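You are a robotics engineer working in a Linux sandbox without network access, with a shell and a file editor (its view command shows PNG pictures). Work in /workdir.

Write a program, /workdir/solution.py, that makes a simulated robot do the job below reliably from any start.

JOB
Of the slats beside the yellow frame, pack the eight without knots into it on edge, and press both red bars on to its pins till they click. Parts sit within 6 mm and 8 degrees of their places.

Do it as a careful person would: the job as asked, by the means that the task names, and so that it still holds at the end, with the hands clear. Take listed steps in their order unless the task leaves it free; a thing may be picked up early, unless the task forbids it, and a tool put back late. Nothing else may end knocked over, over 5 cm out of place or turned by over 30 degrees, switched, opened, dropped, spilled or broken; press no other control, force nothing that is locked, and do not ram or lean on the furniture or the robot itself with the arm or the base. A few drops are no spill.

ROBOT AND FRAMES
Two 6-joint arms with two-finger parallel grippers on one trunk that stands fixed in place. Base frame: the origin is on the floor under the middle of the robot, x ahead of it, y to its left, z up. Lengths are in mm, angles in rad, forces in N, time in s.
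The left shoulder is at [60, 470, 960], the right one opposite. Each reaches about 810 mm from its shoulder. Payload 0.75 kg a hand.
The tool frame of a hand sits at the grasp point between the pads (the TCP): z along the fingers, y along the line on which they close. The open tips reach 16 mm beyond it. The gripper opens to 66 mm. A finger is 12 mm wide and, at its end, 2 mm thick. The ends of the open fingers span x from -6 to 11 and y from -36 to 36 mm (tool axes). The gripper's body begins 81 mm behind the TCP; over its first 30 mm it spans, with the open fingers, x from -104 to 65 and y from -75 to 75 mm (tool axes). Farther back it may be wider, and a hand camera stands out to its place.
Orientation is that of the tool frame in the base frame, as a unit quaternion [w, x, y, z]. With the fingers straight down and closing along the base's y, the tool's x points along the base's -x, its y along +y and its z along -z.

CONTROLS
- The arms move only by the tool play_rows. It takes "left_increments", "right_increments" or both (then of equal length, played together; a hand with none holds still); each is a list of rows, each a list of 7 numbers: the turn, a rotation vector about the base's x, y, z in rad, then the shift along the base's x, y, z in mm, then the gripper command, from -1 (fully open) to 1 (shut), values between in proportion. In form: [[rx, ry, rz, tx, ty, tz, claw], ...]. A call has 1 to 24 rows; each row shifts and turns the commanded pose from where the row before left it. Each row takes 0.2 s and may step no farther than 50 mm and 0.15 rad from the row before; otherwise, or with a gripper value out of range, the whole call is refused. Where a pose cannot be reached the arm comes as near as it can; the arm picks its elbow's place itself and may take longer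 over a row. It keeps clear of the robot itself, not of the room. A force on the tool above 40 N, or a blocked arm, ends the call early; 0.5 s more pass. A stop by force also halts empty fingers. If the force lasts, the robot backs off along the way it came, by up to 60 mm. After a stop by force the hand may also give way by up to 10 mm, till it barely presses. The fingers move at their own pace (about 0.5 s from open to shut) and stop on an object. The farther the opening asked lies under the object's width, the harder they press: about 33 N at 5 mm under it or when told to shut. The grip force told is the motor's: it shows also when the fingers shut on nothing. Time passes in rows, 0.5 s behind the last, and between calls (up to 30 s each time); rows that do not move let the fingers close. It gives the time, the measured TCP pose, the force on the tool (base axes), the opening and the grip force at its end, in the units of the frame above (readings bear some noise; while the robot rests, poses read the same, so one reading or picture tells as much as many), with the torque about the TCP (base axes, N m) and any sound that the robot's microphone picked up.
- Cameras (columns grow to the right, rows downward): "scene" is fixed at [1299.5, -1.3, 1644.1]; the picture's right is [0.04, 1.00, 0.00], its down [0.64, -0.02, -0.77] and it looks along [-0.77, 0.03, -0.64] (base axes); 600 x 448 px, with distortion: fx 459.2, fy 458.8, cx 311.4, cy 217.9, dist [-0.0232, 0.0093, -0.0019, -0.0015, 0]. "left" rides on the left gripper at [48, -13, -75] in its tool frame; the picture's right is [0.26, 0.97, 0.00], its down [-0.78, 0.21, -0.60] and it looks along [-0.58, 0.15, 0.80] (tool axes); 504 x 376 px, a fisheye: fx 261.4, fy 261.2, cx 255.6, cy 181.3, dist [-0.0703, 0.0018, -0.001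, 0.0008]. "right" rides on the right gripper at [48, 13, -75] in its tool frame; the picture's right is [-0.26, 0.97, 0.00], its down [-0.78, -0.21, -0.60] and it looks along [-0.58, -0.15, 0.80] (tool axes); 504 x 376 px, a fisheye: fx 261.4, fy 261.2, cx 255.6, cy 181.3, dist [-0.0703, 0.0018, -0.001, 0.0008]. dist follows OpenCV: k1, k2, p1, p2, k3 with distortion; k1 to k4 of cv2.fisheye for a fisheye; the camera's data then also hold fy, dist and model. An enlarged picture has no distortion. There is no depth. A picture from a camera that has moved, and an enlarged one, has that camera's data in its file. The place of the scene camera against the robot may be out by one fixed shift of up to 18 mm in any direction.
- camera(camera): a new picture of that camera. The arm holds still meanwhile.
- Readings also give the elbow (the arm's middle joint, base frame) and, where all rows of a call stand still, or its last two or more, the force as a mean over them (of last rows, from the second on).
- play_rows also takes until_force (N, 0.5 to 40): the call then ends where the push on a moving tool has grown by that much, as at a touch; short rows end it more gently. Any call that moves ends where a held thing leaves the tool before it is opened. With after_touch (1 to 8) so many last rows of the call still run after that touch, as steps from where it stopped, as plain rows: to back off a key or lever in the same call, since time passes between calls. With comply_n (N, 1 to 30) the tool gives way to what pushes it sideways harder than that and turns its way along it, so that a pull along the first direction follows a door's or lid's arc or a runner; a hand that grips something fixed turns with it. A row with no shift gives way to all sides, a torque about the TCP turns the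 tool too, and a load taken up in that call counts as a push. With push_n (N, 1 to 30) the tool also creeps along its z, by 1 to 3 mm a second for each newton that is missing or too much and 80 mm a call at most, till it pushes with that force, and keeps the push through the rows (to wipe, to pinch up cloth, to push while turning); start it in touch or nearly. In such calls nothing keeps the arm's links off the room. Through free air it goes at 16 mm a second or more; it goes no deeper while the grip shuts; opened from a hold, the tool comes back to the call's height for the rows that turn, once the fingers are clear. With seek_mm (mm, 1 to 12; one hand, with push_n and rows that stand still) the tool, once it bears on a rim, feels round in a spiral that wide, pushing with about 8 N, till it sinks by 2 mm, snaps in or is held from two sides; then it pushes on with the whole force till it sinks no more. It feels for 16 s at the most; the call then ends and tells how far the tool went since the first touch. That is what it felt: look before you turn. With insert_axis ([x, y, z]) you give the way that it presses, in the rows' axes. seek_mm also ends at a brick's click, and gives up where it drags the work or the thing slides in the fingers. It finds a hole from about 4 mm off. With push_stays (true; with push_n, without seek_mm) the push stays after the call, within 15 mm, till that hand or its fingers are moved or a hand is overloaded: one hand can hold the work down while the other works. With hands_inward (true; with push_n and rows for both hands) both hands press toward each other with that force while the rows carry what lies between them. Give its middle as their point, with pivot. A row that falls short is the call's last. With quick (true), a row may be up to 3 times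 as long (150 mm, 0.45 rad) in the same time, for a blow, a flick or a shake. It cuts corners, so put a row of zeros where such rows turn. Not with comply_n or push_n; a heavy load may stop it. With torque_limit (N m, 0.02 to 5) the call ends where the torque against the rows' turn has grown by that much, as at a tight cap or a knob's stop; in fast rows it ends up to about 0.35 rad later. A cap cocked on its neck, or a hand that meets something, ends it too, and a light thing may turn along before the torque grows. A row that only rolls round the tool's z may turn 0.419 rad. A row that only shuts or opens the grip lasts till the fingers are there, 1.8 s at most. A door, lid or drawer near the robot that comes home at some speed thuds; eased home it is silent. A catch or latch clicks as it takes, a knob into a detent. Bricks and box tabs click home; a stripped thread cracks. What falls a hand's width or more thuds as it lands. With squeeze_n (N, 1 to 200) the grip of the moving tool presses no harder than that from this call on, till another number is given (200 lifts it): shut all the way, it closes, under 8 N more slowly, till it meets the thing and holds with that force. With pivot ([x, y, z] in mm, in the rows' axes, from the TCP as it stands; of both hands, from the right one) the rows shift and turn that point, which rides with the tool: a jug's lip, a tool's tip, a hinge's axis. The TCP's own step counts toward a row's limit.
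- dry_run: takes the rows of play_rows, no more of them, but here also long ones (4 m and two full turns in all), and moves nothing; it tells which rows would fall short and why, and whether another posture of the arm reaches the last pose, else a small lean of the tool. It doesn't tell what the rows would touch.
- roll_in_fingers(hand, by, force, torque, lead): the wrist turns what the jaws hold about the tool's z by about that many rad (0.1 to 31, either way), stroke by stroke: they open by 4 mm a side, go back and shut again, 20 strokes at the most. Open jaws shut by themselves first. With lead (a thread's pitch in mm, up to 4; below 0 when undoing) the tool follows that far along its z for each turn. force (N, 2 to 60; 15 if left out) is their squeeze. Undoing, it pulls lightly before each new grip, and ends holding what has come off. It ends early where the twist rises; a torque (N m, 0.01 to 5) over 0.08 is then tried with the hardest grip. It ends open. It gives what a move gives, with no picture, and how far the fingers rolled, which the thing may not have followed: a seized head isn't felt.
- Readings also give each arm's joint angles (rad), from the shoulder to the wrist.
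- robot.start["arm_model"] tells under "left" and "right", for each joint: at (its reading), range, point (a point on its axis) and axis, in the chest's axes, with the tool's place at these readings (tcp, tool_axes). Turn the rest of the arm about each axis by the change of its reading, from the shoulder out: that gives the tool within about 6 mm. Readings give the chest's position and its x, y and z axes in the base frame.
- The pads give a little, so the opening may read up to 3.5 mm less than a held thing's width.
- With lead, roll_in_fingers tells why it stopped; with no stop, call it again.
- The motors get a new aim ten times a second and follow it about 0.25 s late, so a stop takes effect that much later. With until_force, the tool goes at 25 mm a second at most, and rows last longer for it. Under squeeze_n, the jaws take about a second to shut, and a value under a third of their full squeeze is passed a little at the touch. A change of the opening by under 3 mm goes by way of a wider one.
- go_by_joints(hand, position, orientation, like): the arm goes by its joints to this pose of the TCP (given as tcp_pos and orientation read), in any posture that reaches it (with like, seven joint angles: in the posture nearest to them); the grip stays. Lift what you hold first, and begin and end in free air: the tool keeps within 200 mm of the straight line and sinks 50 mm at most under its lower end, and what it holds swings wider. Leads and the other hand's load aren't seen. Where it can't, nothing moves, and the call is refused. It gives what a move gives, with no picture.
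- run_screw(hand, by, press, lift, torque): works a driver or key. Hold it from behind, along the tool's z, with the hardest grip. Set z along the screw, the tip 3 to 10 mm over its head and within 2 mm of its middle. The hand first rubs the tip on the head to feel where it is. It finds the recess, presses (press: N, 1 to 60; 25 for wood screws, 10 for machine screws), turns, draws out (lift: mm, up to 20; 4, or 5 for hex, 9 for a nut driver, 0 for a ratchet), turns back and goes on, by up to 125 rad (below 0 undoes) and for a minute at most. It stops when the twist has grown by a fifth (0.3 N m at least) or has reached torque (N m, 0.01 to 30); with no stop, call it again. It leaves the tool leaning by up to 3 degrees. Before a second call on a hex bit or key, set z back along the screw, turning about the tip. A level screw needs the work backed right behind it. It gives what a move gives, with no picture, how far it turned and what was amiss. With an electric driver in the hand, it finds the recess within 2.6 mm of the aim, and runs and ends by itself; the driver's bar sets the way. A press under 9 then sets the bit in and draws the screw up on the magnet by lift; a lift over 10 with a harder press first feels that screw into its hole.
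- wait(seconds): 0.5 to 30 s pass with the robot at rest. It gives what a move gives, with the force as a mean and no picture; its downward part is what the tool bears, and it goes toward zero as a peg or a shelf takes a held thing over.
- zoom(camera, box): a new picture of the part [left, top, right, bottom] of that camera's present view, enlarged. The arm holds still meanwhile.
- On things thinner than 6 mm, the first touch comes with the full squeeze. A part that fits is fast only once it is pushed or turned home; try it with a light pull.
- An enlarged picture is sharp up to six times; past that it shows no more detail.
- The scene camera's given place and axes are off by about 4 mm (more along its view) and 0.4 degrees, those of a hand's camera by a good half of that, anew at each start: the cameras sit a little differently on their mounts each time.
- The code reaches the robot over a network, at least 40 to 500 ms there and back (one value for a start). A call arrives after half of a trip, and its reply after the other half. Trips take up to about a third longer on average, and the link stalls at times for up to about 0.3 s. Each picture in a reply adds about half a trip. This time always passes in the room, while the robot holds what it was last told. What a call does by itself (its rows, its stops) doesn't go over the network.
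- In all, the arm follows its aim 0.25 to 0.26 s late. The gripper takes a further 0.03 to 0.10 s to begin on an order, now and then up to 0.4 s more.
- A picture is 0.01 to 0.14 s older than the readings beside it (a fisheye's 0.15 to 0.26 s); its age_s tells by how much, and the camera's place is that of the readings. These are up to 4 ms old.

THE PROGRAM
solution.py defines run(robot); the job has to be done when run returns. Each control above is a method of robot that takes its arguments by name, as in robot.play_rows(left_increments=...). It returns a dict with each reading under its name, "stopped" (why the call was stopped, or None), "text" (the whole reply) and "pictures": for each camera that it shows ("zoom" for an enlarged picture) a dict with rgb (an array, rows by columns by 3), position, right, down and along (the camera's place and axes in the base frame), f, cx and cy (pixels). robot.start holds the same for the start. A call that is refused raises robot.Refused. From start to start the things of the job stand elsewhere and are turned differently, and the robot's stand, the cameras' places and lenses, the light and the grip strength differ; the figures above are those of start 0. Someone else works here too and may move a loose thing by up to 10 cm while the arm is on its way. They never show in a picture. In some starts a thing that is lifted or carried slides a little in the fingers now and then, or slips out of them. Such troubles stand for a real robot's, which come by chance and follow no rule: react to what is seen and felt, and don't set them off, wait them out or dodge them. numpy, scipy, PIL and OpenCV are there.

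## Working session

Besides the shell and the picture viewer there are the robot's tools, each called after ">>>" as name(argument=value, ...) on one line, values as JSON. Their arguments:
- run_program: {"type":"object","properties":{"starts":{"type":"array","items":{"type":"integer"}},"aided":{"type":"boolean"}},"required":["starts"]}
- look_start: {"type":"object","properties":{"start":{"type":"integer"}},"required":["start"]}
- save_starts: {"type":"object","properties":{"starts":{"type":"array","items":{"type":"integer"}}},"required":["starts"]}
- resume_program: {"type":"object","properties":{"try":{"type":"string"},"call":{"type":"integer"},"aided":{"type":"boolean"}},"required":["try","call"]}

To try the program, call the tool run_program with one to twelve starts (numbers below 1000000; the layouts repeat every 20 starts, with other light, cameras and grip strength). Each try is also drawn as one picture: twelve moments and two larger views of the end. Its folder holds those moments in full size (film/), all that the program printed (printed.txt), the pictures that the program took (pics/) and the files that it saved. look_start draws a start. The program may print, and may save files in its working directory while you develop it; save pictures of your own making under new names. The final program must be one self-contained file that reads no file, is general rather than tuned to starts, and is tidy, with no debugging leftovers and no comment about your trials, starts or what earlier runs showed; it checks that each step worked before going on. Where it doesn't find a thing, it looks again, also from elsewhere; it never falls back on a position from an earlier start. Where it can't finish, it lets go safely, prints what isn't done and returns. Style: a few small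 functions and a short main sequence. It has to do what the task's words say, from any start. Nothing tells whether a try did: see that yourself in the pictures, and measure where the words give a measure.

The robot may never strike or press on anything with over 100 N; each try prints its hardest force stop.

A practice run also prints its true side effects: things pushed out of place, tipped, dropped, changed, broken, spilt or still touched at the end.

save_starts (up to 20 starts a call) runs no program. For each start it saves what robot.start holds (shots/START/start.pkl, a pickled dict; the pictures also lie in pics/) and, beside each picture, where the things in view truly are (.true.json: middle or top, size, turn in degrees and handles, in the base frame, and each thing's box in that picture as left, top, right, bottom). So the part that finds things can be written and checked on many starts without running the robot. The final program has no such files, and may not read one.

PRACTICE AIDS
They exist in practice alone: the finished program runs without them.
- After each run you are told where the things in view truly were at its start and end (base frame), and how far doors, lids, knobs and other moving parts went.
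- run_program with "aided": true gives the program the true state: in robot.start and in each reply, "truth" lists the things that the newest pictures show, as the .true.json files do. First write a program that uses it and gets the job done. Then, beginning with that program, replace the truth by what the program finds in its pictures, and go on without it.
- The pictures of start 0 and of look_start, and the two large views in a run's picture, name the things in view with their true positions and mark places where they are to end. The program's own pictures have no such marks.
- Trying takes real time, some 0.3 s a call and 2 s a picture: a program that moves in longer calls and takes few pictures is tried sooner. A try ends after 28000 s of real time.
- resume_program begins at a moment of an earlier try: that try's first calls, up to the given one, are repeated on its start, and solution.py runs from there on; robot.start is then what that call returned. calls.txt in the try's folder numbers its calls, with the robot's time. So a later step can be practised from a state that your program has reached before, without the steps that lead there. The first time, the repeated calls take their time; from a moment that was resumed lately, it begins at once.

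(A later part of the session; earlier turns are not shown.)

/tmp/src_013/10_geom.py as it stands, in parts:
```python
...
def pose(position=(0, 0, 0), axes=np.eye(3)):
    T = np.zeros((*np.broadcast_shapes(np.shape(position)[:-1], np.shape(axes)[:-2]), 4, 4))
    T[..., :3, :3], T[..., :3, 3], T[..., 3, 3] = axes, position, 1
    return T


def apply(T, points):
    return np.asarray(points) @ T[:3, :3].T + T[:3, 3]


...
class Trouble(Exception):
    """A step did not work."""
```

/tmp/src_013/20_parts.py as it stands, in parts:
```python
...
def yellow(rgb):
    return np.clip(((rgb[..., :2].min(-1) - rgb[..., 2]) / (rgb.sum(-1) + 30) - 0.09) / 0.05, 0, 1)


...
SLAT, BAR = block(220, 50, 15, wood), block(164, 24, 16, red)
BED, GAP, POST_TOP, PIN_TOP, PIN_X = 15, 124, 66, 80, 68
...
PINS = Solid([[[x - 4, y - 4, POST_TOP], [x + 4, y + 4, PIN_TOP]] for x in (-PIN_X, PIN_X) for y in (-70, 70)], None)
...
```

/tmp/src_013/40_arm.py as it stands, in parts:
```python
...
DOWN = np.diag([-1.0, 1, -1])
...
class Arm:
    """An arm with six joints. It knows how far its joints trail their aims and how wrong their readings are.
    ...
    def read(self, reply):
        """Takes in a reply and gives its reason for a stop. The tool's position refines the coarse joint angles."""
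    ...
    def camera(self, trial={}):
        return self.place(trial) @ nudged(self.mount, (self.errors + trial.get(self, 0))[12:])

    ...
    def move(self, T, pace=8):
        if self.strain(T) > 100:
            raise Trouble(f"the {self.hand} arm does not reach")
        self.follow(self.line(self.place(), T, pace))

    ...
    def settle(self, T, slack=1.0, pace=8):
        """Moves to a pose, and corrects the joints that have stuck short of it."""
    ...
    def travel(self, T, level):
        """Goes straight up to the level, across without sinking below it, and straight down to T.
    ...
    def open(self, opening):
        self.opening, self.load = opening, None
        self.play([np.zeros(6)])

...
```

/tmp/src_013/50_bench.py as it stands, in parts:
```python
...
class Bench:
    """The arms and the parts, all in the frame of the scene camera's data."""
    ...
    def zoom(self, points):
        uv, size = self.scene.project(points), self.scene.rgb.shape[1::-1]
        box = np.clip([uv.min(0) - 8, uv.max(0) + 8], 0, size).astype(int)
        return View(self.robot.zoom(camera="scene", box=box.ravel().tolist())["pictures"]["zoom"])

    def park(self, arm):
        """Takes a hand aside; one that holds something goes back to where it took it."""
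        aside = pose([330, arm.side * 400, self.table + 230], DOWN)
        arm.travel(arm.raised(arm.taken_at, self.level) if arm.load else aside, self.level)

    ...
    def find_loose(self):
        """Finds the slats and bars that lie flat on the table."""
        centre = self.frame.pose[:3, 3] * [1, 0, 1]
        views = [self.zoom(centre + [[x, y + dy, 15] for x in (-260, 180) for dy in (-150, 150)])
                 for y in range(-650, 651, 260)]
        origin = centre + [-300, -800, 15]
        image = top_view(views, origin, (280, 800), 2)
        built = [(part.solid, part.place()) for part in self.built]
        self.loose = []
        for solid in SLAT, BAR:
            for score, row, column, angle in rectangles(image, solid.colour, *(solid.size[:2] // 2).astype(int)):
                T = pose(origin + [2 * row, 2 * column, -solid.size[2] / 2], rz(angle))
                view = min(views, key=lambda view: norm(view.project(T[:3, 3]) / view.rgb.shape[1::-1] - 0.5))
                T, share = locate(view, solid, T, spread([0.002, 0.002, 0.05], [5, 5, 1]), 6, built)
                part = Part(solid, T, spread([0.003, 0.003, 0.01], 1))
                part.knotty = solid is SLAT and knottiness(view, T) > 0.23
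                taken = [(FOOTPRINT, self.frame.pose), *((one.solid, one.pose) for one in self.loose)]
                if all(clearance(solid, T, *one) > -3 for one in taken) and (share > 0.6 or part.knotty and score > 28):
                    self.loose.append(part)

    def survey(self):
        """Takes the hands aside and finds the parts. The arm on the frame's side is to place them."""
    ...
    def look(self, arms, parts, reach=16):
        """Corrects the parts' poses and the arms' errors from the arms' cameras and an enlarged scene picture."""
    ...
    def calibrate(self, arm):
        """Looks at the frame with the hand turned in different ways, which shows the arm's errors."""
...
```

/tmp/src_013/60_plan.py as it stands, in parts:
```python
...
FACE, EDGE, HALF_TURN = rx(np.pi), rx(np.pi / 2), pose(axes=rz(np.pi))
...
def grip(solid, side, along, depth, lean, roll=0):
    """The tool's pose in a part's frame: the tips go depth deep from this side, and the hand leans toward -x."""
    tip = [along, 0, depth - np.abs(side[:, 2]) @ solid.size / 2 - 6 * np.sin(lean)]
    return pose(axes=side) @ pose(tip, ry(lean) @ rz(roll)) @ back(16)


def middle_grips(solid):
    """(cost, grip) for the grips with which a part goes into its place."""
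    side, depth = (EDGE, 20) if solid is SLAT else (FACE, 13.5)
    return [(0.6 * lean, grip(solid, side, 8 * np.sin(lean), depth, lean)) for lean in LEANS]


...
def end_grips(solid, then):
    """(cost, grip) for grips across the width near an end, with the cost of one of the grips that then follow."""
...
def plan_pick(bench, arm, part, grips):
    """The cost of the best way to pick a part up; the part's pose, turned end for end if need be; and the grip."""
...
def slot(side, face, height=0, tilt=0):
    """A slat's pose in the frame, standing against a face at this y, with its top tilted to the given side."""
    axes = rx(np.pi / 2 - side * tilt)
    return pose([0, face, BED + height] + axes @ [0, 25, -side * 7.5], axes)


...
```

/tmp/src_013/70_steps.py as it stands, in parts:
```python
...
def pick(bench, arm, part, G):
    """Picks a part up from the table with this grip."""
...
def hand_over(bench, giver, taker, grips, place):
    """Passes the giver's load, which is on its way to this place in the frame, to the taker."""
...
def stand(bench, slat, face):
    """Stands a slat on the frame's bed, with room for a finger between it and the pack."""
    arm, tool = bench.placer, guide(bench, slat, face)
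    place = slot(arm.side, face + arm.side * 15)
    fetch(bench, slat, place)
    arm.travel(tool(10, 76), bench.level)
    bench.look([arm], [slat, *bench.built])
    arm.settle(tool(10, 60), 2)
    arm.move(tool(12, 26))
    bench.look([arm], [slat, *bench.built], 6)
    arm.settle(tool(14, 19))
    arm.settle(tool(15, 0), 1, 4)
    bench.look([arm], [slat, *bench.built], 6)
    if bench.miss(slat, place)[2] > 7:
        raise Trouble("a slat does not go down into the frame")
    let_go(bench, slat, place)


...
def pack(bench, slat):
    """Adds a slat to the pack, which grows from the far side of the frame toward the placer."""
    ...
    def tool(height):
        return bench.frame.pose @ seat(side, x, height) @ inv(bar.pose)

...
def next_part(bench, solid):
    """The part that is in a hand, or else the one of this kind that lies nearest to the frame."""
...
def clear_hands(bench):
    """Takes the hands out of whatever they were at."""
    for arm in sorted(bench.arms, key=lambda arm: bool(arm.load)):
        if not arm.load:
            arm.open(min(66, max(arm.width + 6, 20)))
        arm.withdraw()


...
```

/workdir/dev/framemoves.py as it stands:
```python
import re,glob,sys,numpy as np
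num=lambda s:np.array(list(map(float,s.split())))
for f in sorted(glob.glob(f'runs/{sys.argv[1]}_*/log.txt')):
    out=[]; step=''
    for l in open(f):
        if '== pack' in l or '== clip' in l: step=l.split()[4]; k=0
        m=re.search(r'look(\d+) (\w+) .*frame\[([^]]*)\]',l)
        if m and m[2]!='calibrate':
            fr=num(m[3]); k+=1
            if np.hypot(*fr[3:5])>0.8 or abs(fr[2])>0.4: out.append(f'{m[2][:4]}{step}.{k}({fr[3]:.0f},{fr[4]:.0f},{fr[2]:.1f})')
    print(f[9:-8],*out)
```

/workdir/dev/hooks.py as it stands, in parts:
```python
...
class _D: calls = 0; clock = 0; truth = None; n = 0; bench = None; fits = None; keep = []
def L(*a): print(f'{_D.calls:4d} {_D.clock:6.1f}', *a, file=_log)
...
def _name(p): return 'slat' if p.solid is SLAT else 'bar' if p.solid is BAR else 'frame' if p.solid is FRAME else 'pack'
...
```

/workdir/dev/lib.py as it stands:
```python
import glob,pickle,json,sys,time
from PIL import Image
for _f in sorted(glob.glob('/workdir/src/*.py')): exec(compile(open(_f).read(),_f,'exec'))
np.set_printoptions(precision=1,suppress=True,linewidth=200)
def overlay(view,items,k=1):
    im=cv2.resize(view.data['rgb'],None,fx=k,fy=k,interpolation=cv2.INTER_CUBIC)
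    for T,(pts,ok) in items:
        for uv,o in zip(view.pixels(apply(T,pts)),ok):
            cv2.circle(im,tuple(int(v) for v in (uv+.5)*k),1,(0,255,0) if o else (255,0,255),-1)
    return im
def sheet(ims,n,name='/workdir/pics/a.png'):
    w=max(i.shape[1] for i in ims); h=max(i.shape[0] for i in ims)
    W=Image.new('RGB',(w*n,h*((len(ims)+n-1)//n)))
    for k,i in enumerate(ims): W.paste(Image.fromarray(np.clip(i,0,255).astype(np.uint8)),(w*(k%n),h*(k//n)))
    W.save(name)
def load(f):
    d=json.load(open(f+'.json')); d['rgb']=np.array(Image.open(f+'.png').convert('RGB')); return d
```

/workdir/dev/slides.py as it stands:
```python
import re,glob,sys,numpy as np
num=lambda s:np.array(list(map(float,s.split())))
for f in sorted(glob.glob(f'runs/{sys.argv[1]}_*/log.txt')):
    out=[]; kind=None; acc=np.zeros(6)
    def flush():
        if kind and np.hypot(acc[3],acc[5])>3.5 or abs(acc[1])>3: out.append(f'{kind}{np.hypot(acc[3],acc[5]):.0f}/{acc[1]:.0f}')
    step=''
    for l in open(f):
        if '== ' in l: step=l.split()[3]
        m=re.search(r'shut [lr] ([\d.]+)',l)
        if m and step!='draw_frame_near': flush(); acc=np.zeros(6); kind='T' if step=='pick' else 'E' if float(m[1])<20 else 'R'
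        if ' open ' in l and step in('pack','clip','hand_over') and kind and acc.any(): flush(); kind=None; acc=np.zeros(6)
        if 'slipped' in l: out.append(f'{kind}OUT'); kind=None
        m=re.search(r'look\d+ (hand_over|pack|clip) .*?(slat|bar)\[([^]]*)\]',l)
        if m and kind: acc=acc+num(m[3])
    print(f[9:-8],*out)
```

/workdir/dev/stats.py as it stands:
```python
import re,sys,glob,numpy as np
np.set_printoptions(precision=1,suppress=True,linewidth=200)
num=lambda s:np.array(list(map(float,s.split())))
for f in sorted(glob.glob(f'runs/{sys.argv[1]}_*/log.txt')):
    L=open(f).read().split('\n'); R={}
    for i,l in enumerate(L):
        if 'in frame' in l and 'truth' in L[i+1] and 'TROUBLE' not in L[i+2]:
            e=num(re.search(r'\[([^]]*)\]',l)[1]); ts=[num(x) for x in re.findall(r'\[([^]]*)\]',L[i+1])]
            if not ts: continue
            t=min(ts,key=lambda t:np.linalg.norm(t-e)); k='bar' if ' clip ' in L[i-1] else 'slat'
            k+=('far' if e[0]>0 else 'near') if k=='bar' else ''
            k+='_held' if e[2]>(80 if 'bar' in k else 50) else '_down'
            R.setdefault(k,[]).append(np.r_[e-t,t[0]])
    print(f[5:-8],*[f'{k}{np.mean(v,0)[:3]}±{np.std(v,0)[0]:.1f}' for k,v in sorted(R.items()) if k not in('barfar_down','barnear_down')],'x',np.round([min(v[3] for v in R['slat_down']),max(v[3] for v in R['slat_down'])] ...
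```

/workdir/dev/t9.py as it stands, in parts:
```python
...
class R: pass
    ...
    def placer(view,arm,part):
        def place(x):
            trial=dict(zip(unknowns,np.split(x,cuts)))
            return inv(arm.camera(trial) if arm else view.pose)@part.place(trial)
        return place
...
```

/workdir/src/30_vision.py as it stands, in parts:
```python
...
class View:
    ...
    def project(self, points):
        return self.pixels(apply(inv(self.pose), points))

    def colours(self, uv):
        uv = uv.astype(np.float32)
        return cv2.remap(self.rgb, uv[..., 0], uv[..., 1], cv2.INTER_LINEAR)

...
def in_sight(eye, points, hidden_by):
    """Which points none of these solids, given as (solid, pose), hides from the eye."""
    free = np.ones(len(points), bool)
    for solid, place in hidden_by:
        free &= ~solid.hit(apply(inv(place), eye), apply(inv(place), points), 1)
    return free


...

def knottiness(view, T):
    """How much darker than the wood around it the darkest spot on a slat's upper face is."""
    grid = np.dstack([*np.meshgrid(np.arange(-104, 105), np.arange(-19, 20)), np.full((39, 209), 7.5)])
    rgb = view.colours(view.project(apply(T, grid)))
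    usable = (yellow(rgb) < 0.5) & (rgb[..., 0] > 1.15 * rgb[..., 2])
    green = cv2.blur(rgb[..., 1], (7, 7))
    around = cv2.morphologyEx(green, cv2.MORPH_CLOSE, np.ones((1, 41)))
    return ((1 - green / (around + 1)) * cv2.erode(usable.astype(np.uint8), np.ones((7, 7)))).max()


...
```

```bash
cd /workdir && for s in 7 10 12 0 2 6 9; do echo "--- $s"; grep -A40 "== clip" runs/013_start$s/log.txt | grep -A12 "look.* clip" | grep "in frame\|REPLY\|settle\|move" | cut -c1-150 | tail -12; done
```

```text
--- 7
 697 1489.3      in frame [67.6  0.9 92. ] [ 0.1 -0.   0.1]
 700 1495.4   settle l 3 [-0.1 -0.   0.1 -0.2 -0.4  0. ]
 701 1497.5   move l [-0.2  0.3 -0.   0.2  0.1 -0.5] F [ 2.7 -0.5  1.3] w 22.9
 702 1499.9 REPLY play_rows ['heard: snap']
 712 1525.9   move r [ 0.2  0.2 -0.1 -0.4 -0.  -0.6] F [ 2.1 -0.1  3.1] w 33.0
 717 1530.7   settle r 3 [-0.2 -0.1  0.4 -0.6 -0.6 -0.4]
 746 1588.0      in frame [-70.3   2.7 108. ] [ 0.3 -0.1  0.5]
 748 1594.8   settle l 2 [ 0.   0.2  0.1 -0.4  0.2 -2.2]
 750 1594.8      in frame [-68.5   0.3  90.6] [-0.   0.2  0.1]
 755 1603.7   settle l 5 [-0.  -0.1  0.1  1.9  0.5  1.1]
 756 1605.8   move l [-0.8  0.   0.2  0.6 -0.6  7.4] F [-4.5  5.7 14.7] w 23.0
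 758 1611.5 REPLY play_rows ['the left tool went since the first touch: [-0.5, 0.7, -10.3]', 'heard: snap', 'stopped in row 8 (left hand): it sank and
--- 10
 668 1431.3      in frame [69.8  0.1 93.8] [-0.  -0.6  0.2]
 673 1439.9   settle l 5 [ 0.1  0.2 -0.3 -1.3  0.  -2.5]
 674 1441.9   move l [ 0.  -0.1  0.2 -0.4  0.1 -1.1] F [ 3.2 -0.4  2.5] w 23.2
 675 1444.2 REPLY play_rows ['heard: snap']
 685 1471.0   move r [ 0.2 -0.4 -0.1  0.6  0.5  0.6] F [1.6 0.1 3.7] w 33.1
 690 1476.0   settle r 3 [ 0.2  0.4 -0.2 -2.   0.7 -1.4]
 719 1530.9      in frame [-68.    0.8 109.6] [ 0.2  0.1 -0.1]
 724 1541.9   settle l 5 [-0.1  0.3 -0.3 -1.6 -0.5 -0.5]
 726 1541.9      in frame [-69.9  -0.3  92.5] [-0.   0.3 -0.3]
 730 1550.0   settle l 4 [ 0.1 -0.1 -0.2 -0.6  0.4  0.2]
 731 1552.2   move l [-0.5 -0.2  0.1  0.8 -0.9  6.6] F [-1.   3.1 12.8] w 23.0
 733 1558.7 REPLY play_rows ['the left tool went since the first touch: [-0.8, 0.7, -10.3]', 'heard: snap', 'stopped in row 8 (left hand): it sank and
--- 12
 652 1337.2      in frame [67.4 -0.3 93.1] [ 0.1  0.2 -0.1]
 654 1341.9   settle r 2 [ 0.   0.3 -0.2 -0.4 -0.2 -1.9]
 655 1343.8   move r [ 0.   0.3  0.3 -0.2  0.6 -1.1] F [-0.7 -0.2  2. ] w 23.2
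 656 1346.0 REPLY play_rows ['heard: snap']
 666 1371.6   move l [-0.1 -0.2 -0.2 -0.1  0.3  0.1] F [0.8 2.4 3.1] w 33.1
 673 1378.3   settle l 5 [ 0.2 -0.4 -0.1  1.3  0.6  1.6]
 704 1431.8      in frame [-68.8   0.1 110.8] [ 0.6  0.1 -0.4]
 705 1437.8   settle r 1 [-0.2  0.1  0.3 -0.  -0.5 -1.2]
 707 1437.8      in frame [-68.2  -0.3  91.4] [-0.   0.2  0.2]
 710 1444.2   settle r 3 [ 0.  -0.1 -0.1  0.4 -0.6 -0.4]
 711 1446.2   move r [-0.  -0.1  0.2 -1.2  0.  -1. ] F [1.5 0.7 1.5] w 22.7
 712 1448.5 REPLY play_rows ['heard: snap']
--- 0
 664 1512.7      in frame [67.8 -2.  92.8] [-0.2  0.1  0.1]
 669 1522.3   settle l 5 [-0.3 -0.4  0.1  2.1 -0.1  3. ]
 670 1524.8   move l [-0.2 -0.1 -0.   0.2  0.3 -1.9] F [-3.2  1.7  2. ] w 23.3
 671 1527.2 REPLY play_rows ['heard: snap']
 681 1555.9   move r [ 0.1 -0.2  0.1  0.9 -0.4  1.1] F [1.  0.1 3.2] w 33.0
 688 1564.2   settle r 5 [ 0.5  0.1 -0.5 -0.5  2.   0.3]
 717 1621.0      in frame [-70.   -1.5 110.8] [-0.2  0.1 -0.3]
 719 1628.8   settle l 2 [-0.  -0.  -0.1 -0.6 -0.5  0.3]
 721 1628.8      in frame [-68.6  -0.8  93.4] [-0.   0.  -0.1]
 726 1638.5   settle l 5 [ 0.2  0.2 -0.2 -1.4  0.7 -1.5]
 727 1640.6   move l [0.  0.1 0.2 0.1 0.4 0.9] F [ 2.1 -0.3  2.3] w 23.2
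 728 1643.0 REPLY play_rows ['heard: snap']
--- 2
 670 1297.8      in frame [67.9 -1.1 93.7] [-0.1  0.2  0. ]
 671 1301.3   settle l 1 [ 0.1 -0.1 -0.   0.3 -0.2 -1.7]
 672 1303.1   move l [-0.1 -0.2  0.   0.2  0.   2.2] F [ 1.2 -1.4  1.8] w 23.1
 673 1305.3 REPLY play_rows ['heard: snap']
 683 1327.0   move r [ 0.2 -0.  -0.3  0.4  0.9 -0.8] F [-0.2  0.3  1.9] w 33.2
 689 1331.9   settle r 4 [-0.3 -0.2 -0.2  1.5 -0.9  0.6]
 715 1377.3      in frame [-69.9   2.8 106.7] [-0.2  0.3 -0.1]
 720 1386.7   settle l 5 [-0.1  0.3  0.4  0.9  0.9  0.1]
 722 1386.7      in frame [-67.1   0.5  93. ] [-0.1  0.4  0.4]
 727 1394.6   settle l 5 [ 0.1 -0.2  0.1  1.2 -0.   0.3]
 728 1396.6   move l [ 0.2 -0.4 -0.1 -1.1  1.  -0.5] F [ 2.2 -1.3  2.8] w 23.2
 729 1398.8 REPLY play_rows ['heard: snap']
--- 6
 672 1344.3      in frame [68.   1.1 91.5] [ 0.3 -0.1 -0.1]
 674 1348.9   settle l 2 [-0.1 -0.1 -0.   0.4 -0.6 -0.8]
 675 1350.9   move l [-0.  -0.3 -0.1 -0.2  0.1 -1.3] F [ 3.2 -2.3  3.3] w 23.1
 676 1353.1 REPLY play_rows ['heard: snap']
 686 1376.5   move r [ 0.1  0.1 -0.3 -0.3  0.9  0.1] F [-0.5 -0.2  2.3] w 33.0
 689 1378.6   settle r 1 [ 0.2 -0.1  0.  -0.1  0.7  0.1]
 750 1492.1      in frame [-69.6   2.1 108.3] [-0.2 -0.1  0.5]
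 751 1497.2   settle l 1 [ 0.1 -0.1  0.1  0.1 -0.  -0.1]
 753 1497.2      in frame [-67.6   0.3  93.2] [-0.  -0.2  0.1]
 756 1502.6   settle l 3 [ 0.1 -0.3 -0.1  1.   0.2 -0.1]
 757 1504.6   move l [ 0.3  0.1 -0.  -0.6  0.3 -0.1] F [-0.2 -0.1  3.2] w 22.9
 758 1506.8 REPLY play_rows ['heard: snap']
--- 9
 638 1470.7      in frame [68.5 -0.4 97.3] [-0.1 -0.5 -0.4]
 643 1480.6   settle l 5 [ 0.   0.3  0.  -1.2 -0.2 -2.5]
 644 1482.7   move l [ 0.1 -0.2 -0.1 -0.1  0.2 -0.1] F [ 2.3 -1.8  2.6] w 22.8
 645 1485.3 REPLY play_rows ['heard: snap']
 655 1512.5   move r [-0.1 -0.4 -0.2  1.2 -0.5  0.6] F [ 0.2 -1.   2.9] w 33.0
 659 1517.1   settle r 2 [ 0.  -0.1 -0.  -0.2  0.5  0.4]
 686 1571.6      in frame [-70.4   2.  109.3] [0.  0.2 0.4]
 689 1581.3   settle l 3 [-0.   0.2 -0.  -0.5  0.1 -3. ]
 691 1581.3      in frame [-68.6   0.   90.2] [-0.1  0.2 -0. ]
 694 1589.1   settle l 3 [ 0.1 -0.1  0.1  0.2  0.5 -0.4]
 695 1591.3   move l [ 0.1 -0.   0.  -0.4  0.   0.7] F [ 0.9 -0.1  3. ] w 23.1
 696 1593.8 REPLY play_rows ['heard: snap']
```

```bash
cd /workdir && python dev/stats.py 013; python dev/framemoves.py 013 2>&1 | tail -10 | cut -c1-220; for s in 7 10 12 0 2 6 9 11; do echo "$s: $(grep 'look.* let_go' -A1 runs/013_start$s/log.txt | grep 'in frame' | sed 's/.*in frame \[ *//; s/\].*//' | awk '{printf "%s ", $1}')  pushes $(grep -c 'look.*close_up' runs/013_start$s/log.txt)"; done; sed -n 163,188p runs/013_start11/log.txt | cut -c1-200
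```

```text
013_start0 barfar_held[ 0.7  0.2 -0.7]±0.6 barnear_held[ 0.4 -0.1 -0.9]±0.2 slat_down[ 0.5 -0.4 -0.4]±0.6 slat_held[ 0.3 -0.1 -0.2]±1.0 x [-2.  2.]
013_start10 barfar_held[ 0.2  0.2 -0.7]±0.2 barnear_held[-0.2 -0.2 -0.5]±0.4 slat_down[-0.1 -0.3 -1. ]±0.6 slat_held[-0.6 -0.  -0.8]±0.8 x [-0.  2.]
013_start11 slat_down[-0.   0.1 -0.8]±0.3 slat_held[ 0.2 -0.2 -0.3]±0.4 x [-1.  3.]
013_start12 barfar_held[-0.5  0.2 -0.4]±0.3 barnear_held[-1.   1.1 -0.4]±0.2 slat_down[-0.2  0.4 -0.3]±0.7 slat_held[-0.4  0.3  0.2]±0.5 x [-2.  2.]
013_start2 barfar_held[ 0.7 -0.2 -0.4]±0.2 barnear_held[ 0.   0.3 -1.1]±0.1 slat_down[ 0.4 -0.7 -0.7]±0.3 slat_held[ 0.3 -0.4 -0.4]±0.5 x [-2.  1.]
013_start6 barfar_held[ 0.8 -0.6  0.4]±0.2 barnear_held[-0.4 -0.2 -0.8]±0.1 slat_down[-0.1 -0.  -0.5]±0.4 slat_held[ 0.1 -0.4 -0.2]±0.4 x [-1.  2.]
013_start7 barfar_held[ 0.4  0.  -0.5]±0.1 barnear_held[-0.4  0.1  0.3]±0.1 slat_down[ 0.2 -0.3 -0.6]±0.5 slat_held[ 0.2 -0.6 -0.5]±0.4 x [-2.  2.]
013_start9 barfar_held[ 0.8 -0.7 -0.3]±0.3 barnear_held[-0.4 -0.3 -0.8]±0.1 slat_down[-0.4 -0.5 -0.9]±0.6 slat_held[-0.4 -0.5 -0.8]±0.8 x [-0.  3.]
start0 draw0.2(-9,-6,-6.3)
start10 draw0.2(-4,-9,-2.5)
start11 draw0.2(12,-10,-6.7) draw0.4(9,-7,-1.7) let_1.4(1,4,-1.1) let_2.4(1,4,-1.0) let_3.4(1,3,-0.6) let_4.4(2,4,-0.8)
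start12 draw0.2(-2,4,1.3) let_1.4(0,2,-0.2) let_2.4(0,1,-0.1) let_3.4(0,1,-0.1) let_5.4(1,3,0.1)
start2
start6 draw0.2(-5,-3,-3.9)
start7 draw0.2(-4,-4,-4.3) let_2.4(1,-1,0.2)
start9
7: 0.5 -0.4 -0.5 -0.8 -0.6 0.6 -0.5 1.7   pushes 7
10: 0. 0.2 0.1 0.7 -0.2 0.9 0.4 0.6   pushes 7
12: 0.4 0.2 1.2 -0. -0.7 1.4 -0.6 -1.4   pushes 7
0: 1.2 0.1 1. 1.4 0.5 0.8 1.6 0.5   pushes 7
2: 0.2 0.5 -1. -0.2 -0.6 0. 0.3 0.7   pushes 7
6: -0.8 1.1 0.2 -0.1 0.7 -0.6 0.4 1.   pushes 7
9: 0.3 1. 0.2 0.4 0.7 0.3 0.5 -0.2   pushes 7
11: -0.8 0.8 2.3 2.3 2.5   pushes 7
 291  642.2 == hand_over 2 left right
 300  668.0 look040 hand_over r 122/136 48/51 90/102 ends 51/69 cam [ 0.3  0.1  0.3 -0.6 -0.8  1.9] slat[ 0.3 -0.1 -0.1 -0.7 -0.2 -0.7]
 301  672.1   settle r 1 [ 0.4  0.2  0.4 -2.3  1.7 -1.6]
 303  672.1 look041 hand_over r 135/138 69/84 ends 40/43 cam [-0.   0.   0.   0.5  0.4 -0.3] slat[ 0.  -0.   0.   0.1  0.   0.2]
 308  678.9   settle r 5 [-0.2  0.2 -0.1 -0.3 -1.1 -3.8]
 309  680.2   shut r 14.0 33.1 [ 0.   0.  -0.  -0.1  0.1 -0.3]
 310  681.0   open l 64.9 [ 0.   1.1  0.1 -0.5 -0.3 -4.7]
 311  683.9   move l [ 0.  -0.2  0.2  1.8  0.7 -0.7] F [11.8 -3.8 -4.1] w 64.9
 316  693.3 look042 stand r 48/49 99/125 182/192 234/243 29/30 134/135 ends 31/37 91/92 18/19 cam [-0.2 -0.5 -0.3 -1.1 -3.3 -0.6] slat[ 0.5  0.3 -0.2  3.6  0.  -1.2] frame[-0.  -0.  -0.   0.  -0.1  0.
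 316  693.3      in frame [ -1.2  15.2 115.1] [0.1 0.3 0.8]
 316  693.3      truth [ 2.8 52.9 41. ]-1/90 [ 3.3 36.9 41. ]-1/90 [ -1.4  16.1 115. ]0/90
 318  698.9   settle r 2 [ 0.1  0.2 -0.1  0.7  0.3 -0.9]
 319  701.0   move r [-0.3  0.4 -0.1 -1.9 -1.5 -3.4] F [0.9 1.8 1.8] w 14.0
 321  701.0 look043 stand r 49/50 52/57 157/174 222/236 38/39 132/135 ends 24/28 68/71 20/21 cam [ 0.1  0.   0.1 -0.3  1.   0.4] slat[-0.1 -0.1 -0.1 -0.7 -0.1  0.7] frame[-0.   0.   0.  -0.1  0.  -0. 
 321  701.0      in frame [-1.7 11.5 61.3] [-0.4  0.5 -0.1]
 321  701.0      truth [ 2.8 52.9 41. ]-1/90 [ 3.3 36.9 41. ]-1/90 [-1.6 11.1 62. ]-1/91
 326  708.1   settle r 5 [-0.1  0.1 -0.1  0.1 -0.8 -1.8]
 331  714.3   settle r 5 [ 0.5 -0.6 -0.3  1.7  0.7  6.8]
 333  714.3 look044 stand r 49/49 43/50 140/157 221/236 39/39 76/106 ends 16/21 60/61 19/19 cam [-0.   0.1 -0.2  0.2  0.1  0. ] slat[-0.1  0.2  0.1  0.1 -0.   0.1] frame[-0.  -0.   0.   0.1  0.1  0. ]
 333  714.3      in frame [ 1.4 10.1 47.7] [ 0.5 -0.8 -0.4]
 333  714.3      truth [ 1.9 54.  41. ]0/92 [ 2.7 39.  41. ]0/88 [ 1.2 10.  48. ]0/90
 333  714.3 TROUBLE pack a slat does not go down into the frame ('r', array([527.7, -12.2, 875. ]))
 334  714.3    odd cle[542.0, -16.0, 848.0]/-179.0/90
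 335  717.1   open l 64.9 [ 0.1 -0.  -0.1 -1.3  0.3  0.4]
 344  729.0    odd cle[563.0, 75.0, 942.0]/-157.0/85
 344  729.0 survey [4, 3, 2] [534.2 -21.7 809.7] 1.6
```

View /workdir/runs/013_start6/look070.jpg

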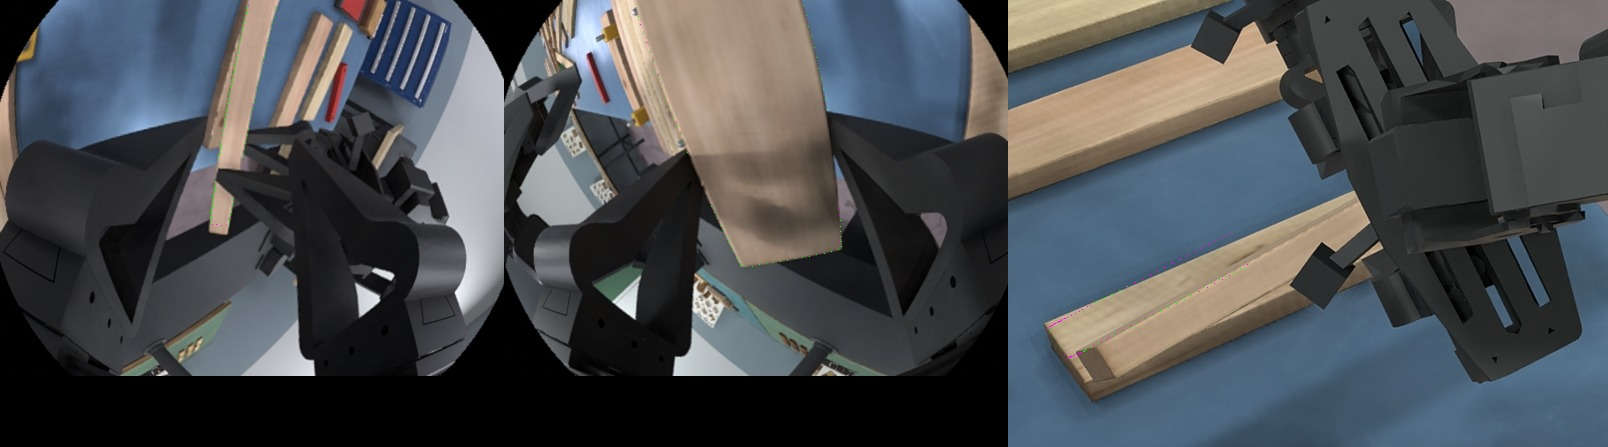

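```bash
cd /workdir && grep -H -A2 "TROUBLE.*\(slip\|left the tool\|lost\|empty\)" runs/01[0-3]*/log.txt | cut -c6-190; python dev/slides.py 013 | cut -c1-200; cat dev/t9.py | head -40; ls shots | wc -l
```

```text
011_start1/log.txt:  49  121.1 TROUBLE hand_over a part slipped out of the left hand
011_start1/log.txt-  50  121.1    truth cle[403.0, 257.0, 807.0]/1.0/180 cle[437.0, 317.0, 807.0]/1.0/0 cle[426.0, 474.0, 807.0]/1.0/0 cle[434.0, 541.0, 807.0]/0.0/0 cle[424.0, -49.0, 8
011_start1/log.txt-  51  122.0   open r 66.2 [-0.  -0.1 -0.  -1.5 -0.5 -0.4]

011_start1/log.txt:  79  185.2 TROUBLE hand_over a part slipped out of the left hand
011_start1/log.txt-  80  185.2    truth cle[392.0, 255.0, 807.0]/1.0/180 cle[437.0, 317.0, 807.0]/1.0/0 cle[426.0, 474.0, 807.0]/1.0/0 cle[434.0, 541.0, 807.0]/0.0/0 cle[424.0, -49.0, 8
011_start1/log.txt-  81  186.1   open r 66.2 [-0.   0.4  0.1 -0.9  0.4 -2.7]

011_start1/log.txt: 392  865.1 TROUBLE pack a part slipped out of the left hand
011_start1/log.txt- 393  865.1    truth cle[463.0, 22.0, 841.0]/1.0/90 cle[462.0, 52.0, 841.0]/1.0/90 cle[426.0, 474.0, 807.0]/1.0/0 cle[434.0, 541.0, 807.0]/0.0/0 cle[459.0, 37.0, 841.
011_start1/log.txt- 394  866.1   open r 65.0 [-0.1  0.1  0.  -0.9 -0.4 -0.4]

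012_start1/log.txt: 547 1085.6 TROUBLE pick a part slipped out of the right hand ('r', array([ 450.2, -371.5,  854.9]))
012_start1/log.txt- 549 1086.5   open l 66.2 [ 0.4 -0.   0.  -1.3  2.1  0.1]
012_start1/log.txt- 551 1089.5   open r 30.1 [-0.1 -0.  -0.  -0.1 -0.2  0. ]

012_start1/log.txt: 679 1311.8 TROUBLE hand_over a part slipped out of the right hand ('r', array([ 427.2, -434.7,  925. ]))
012_start1/log.txt- 680 1311.8    odd kee[530.0, 73.0, 875.0]/92.0/0
012_start1/log.txt- 681 1312.9   open l 49.7 [ 0.1  0.1  0.1 -1.6  1.2 -0.3]

012_start7/log.txt: 568 1167.4 TROUBLE hand_over a part slipped out of the right hand ('r', array([ 416. , -207.3,  930.1]))
012_start7/log.txt- 569 1167.4    odd cle[489.0, 134.0, 847.0]/2.0/90
012_start7/log.txt- 570 1168.6   open l 65.9 [ 0.2  0.   0.1 -2.   1.6  0.1]

012_start7/log.txt: 693 1505.2 TROUBLE hand_over a part slipped out of the right hand ('r', array([414.9, -98.8, 942.8]))
012_start7/log.txt- 694 1505.2    odd cle[490.0, 134.0, 847.0]/2.0/90
012_start7/log.txt- 695 1506.4   open l 65.6 [-0.  -0.2  0.2 -1.4  1.4  0.4]

013_start6/log.txt: 694 1383.8 TROUBLE pick a part slipped out of the right hand
013_start6/log.txt- 695 1383.8    odd kee[549.0, 182.0, 875.0]/-93.0/0
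013_start6/log.txt- 696 1384.8 REPLY play_rows ['stopped in row 1 (right hand): the held thing left the tool; the commanded pose ']

013_start7/log.txt: 473 1020.3 TROUBLE pick a part slipped out of the right hand
013_start7/log.txt- 475 1021.5   open l 66.0 [ 0.1  0.1  0.2 -2.1  1.  -0.1]
013_start7/log.txt- 477 1024.8   open r 19.9 [ 0.  -0.  -0.   0.2  0.1  0.1]
start0
start10
start11
start12
start2
start6 T3/-4 TOUT
start7 R5/-5 R4/0 TOUT
start9
exec(open('dev/lib.py').read())
class R: pass
def look_off(eyes,parts,reach,others=()):
    arms=[a for v,a in eyes if a]
    unknowns=list(dict.fromkeys([*parts,*arms]))
    cuts=np.cumsum([len(u.doubt) for u in unknowns])[:-1]
    def placer(view,arm,part):
        def place(x):
            trial=dict(zip(unknowns,np.split(x,cuts)))
            return inv(arm.camera(trial) if arm else view.pose)@part.place(trial)
        return place
    sights=[(v,p.solid,placer(v,a,p),[(o.solid,inv(p.place())@o.place()) for o in others]) for v,a in eyes for p in parts]
    x,C,found=fit(sights,block_diag(*[u.doubt+u.drift() for u in unknowns]),reach)
    pre=[s[2](0*x) for s in sights]; post=[s[2](x) for s in sights]
    for u,i in zip(unknowns,np.split(np.arange(len(x)),cuts)): u.correct(x[i]); u.doubt=C[np.ix_(i,i)]
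    return found,pre,post
ims=[]
for d in sorted(glob.glob('runs/006_*'))[int(sys.argv[1]):int(sys.argv[2])]:
    start,strips,shots,logs=pickle.load(open(d+'/log.pkl','rb')); robot=R(); robot.start=start
    ft=[t for t in start['truth'] if 'frame' in t['name']][0]
    F=pose(np.array(ft['centre'])-[0,0,40],rz(np.radians(ft['yaw']%180-90))); F0=F
    F,s=locate(View(strips[5]),FRAME,find_frame(View(start['pictures']['scene']),800),spread([.005,.005,.1],20),14); W=F@inv(F0)
    frame=Part(FRAME,F,spread(.003,1)); arms={h:Arm(robot,h) for h in('left','right')}; first={'left':1,'right':1}; print(d,arms['left'].bend,arms['right'].bend)
    for h,tag,r,p,tr in shots:
        a=arms[h]; a.read(r); v=View(p); t0=time.time()
        if tag=='frame': part=frame; eyes=[(v,a),(View(strips[5]),None)]; oth=[]
        else:
            sol=SLAT if 'slat' in tag['name'] else BAR
            part=Part(sol,W@pose(tag['centre'],rz(np.radians(tag['yaw']))),spread([.002,.002,.01],1)); oth=[frame]
            eyes=[(v,a),(min(map(View,strips[:5]),key=lambda v:norm(v.project(part.pose[:3,3])-[300,224])),None)]
        found,pre,post=look_off(eyes,[part],50 if first[h] else 20,oth); first[h]=0
        st=step_between(inv(pre[0]),inv(post[0]))
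        print(h[0],tag if tag=='frame' else tag['name'][:5],[round(float(support(f)),2) for f in found],np.degrees(st[:3]),st[3:],a.errors[15:],round(time.time()-t0,1))
        ims.append(overlay(v,[(post[0],found[0])]))
sheet([cv2.resize(i,None,fx=.6,fy=.6,interpolation=cv2.INTER_AREA) for i in ims[:24]],6)
20
```

```bash
cd /workdir && python - <<'E'
import re
def sub(f,a,b):
    s=open(f).read(); assert s.count(a)==1,(f,a,s.count(a)); open(f,'w').write(s.replace(a,b))
sub('src/30_vision.py','''def knottiness(view, T):
    """How much darker than the wood around it the darkest spot on a slat's upper face is."""
    grid = np.dstack([*np.meshgrid(np.arange(-104, 105), np.arange(-19, 20)), np.full((39, 209), 7.5)])
    rgb = view.colours(view.project(apply(T, grid)))
    usable = (yellow(rgb) < 0.5) & (rgb[..., 0] > 1.15 * rgb[..., 2])
''','''def knottiness(view, T, hidden_by):
    """How much darker than the wood around it the darkest spot on a slat's upper face is."""
    grid = apply(T, np.dstack([*np.meshgrid(np.arange(-104, 105), np.arange(-19, 20)), np.full((39, 209), 7.5)]))
    rgb = view.colours(view.project(grid))
    free = in_sight(view.pose[:3, 3], grid.reshape(-1, 3), hidden_by).reshape(grid.shape[:2])
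    usable = cv2.erode(free.astype(np.uint8), np.ones((7, 7))) & (yellow(rgb) < 0.5) & (rgb[..., 0] > 1.15 * rgb[..., 2])
''')
sub('src/30_vision.py','cv2.erode(usable.astype(np.uint8), np.ones((7, 7)))','cv2.erode(usable, np.ones((7, 7)))')
sub('src/50_bench.py','knottiness(view, T) > 0.23','knottiness(view, T, [*built, (PINS, self.frame.pose)]) > 0.23')
sub('src/70_steps.py','''    place = slot(arm.side, face + arm.side * 15)
''','''    gap = min(19, GAP - 19 - 15 * len(bench.packed))
    place = slot(arm.side, face + arm.side * gap)
''')
sub('src/70_steps.py','''    arm.move(tool(12, 26))
''','''    arm.move(tool(gap - 3, 26))
''')
sub('src/70_steps.py','''    arm.settle(tool(14, 19))
    arm.settle(tool(15, 0), 1, 4)
''','''    arm.settle(tool(gap - 1, 19))
    arm.settle(tool(gap, 0), 1, 4)
''')
sub('src/70_steps.py','''    arm.travel(tool(10, 76), bench.level)
    bench.look([arm], [slat, *bench.built])
    arm.settle(tool(10, 60), 2)
''','''    arm.travel(tool(gap - 5, 76), bench.level)
    bench.look([arm], [slat, *bench.built])
    arm.settle(tool(gap - 5, 60), 2)
''')
E
cat > dev/drop.py <<'E'

# ---- experiment: let go of parts on purpose and record how they land
class _X: armed = None; rng = None; n = 0
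_play = Arm.play
def play(self, rows, **k):
    f = sys._getframe(1); names = []
    while f: names.append(f.f_code.co_name); f = f.f_back
    if _X.armed and self.load and 'travel' in names and _X.armed[0] in names and 'park' not in names and (_X.armed[0] == 'hand_over' or 'fetch' not in names):
        cut = max(1, int(len(rows) * _X.rng.uniform(*_X.armed[1:]))); _X.armed = None
        _play(self, rows[:cut]); part = self.load; self.opening = min(66, self.width + 7); self.load = None
        L('DROP', _name(part), cut, len(rows), part.place()[:3, 3]); _play(self, rows[cut:cut + 3] + [np.zeros(6)]); self.aim = None
        raise Trouble('dropped')
    return _play(self, rows, **k)
Arm.play = play
def record(bench):
    centre = bench.frame.pose[:3, 3] * [1, 0, 1]
    zooms = [bench.zoom(centre + [[x, y + dy, 15] for x in (-260, 180) for dy in (-150, 150)]).data for y in range(-650, 651, 260)]
    truth = bench.robot.camera(camera='scene'); hands = []
    for arm in bench.arms:
        for y in 400, 130:
            arm.travel(pose([bench.row - 130, arm.side * y, bench.table + 230], DOWN), bench.level)
            hands.append((bench.robot.camera(camera=arm.hand)['pictures'][arm.hand], arm.camera(), arm.place(), arm.width))
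        bench.park(arm)
    _X.n += 1
    pickle.dump(dict(zooms=zooms, hands=hands, scene=truth['pictures']['scene'], truth=truth['truth'], frame=bench.frame.pose, row=bench.row, side=bench.placer.side, packed=[s.pose for s in bench.packed]), open(f'drop{_X.n}.pkl', 'wb'))
def main(robot):
    bench = Bench(robot); _X.rng = np.random.default_rng(int(robot.start['pictures']['scene']['rgb'].sum()))
    bench.survey()
    for arm in bench.arms: bench.calibrate(arm)
    packing = _X.rng.random() < 0.4
    while _D.clock < 750:
        try:
            if packing:
                if len(bench.packed) >= 2: _X.armed = ('stand', 0.4, 1)
                pack(bench, next_part(bench, SLAT))
            else:
                solid = BAR if _X.rng.random() < 0.25 else SLAT
                parts = [p for p in bench.loose if p.solid is solid and not p.knotty]
                if not parts: _D.clock += 50; continue
                _X.armed = ('hand_over', 0.1, 1)
                part = parts[_X.rng.integers(len(parts))]; arm = min(bench.arms, key=lambda a: -a.side * part.pose[1, 3]); other = [a for a in bench.arms if a is not arm][0]
                grips = middle_grips(solid) if arm is bench.helper else [(0, grip(solid, FACE, -0.27 * solid.size[0], 21, 0.6))]
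                _, part.pose, G = plan_pick(bench, arm, part, end_grips(solid, grips)); pick(bench, arm, part, G)
                hand_over(bench, arm, other, grips, slot(bench.placer.side, 0))
        except (Trouble, robot.Refused) as t:
            L('caught', t)
            if str(t) != 'dropped':
                for a in bench.arms:
                    if a.load: a.open(66)
            clear_hands(bench)
            for a in bench.arms: a.opening = 66
            bench.survey(); record(bench)
E
./build.sh dev dev/drop.py
```

```text
(no output)
```

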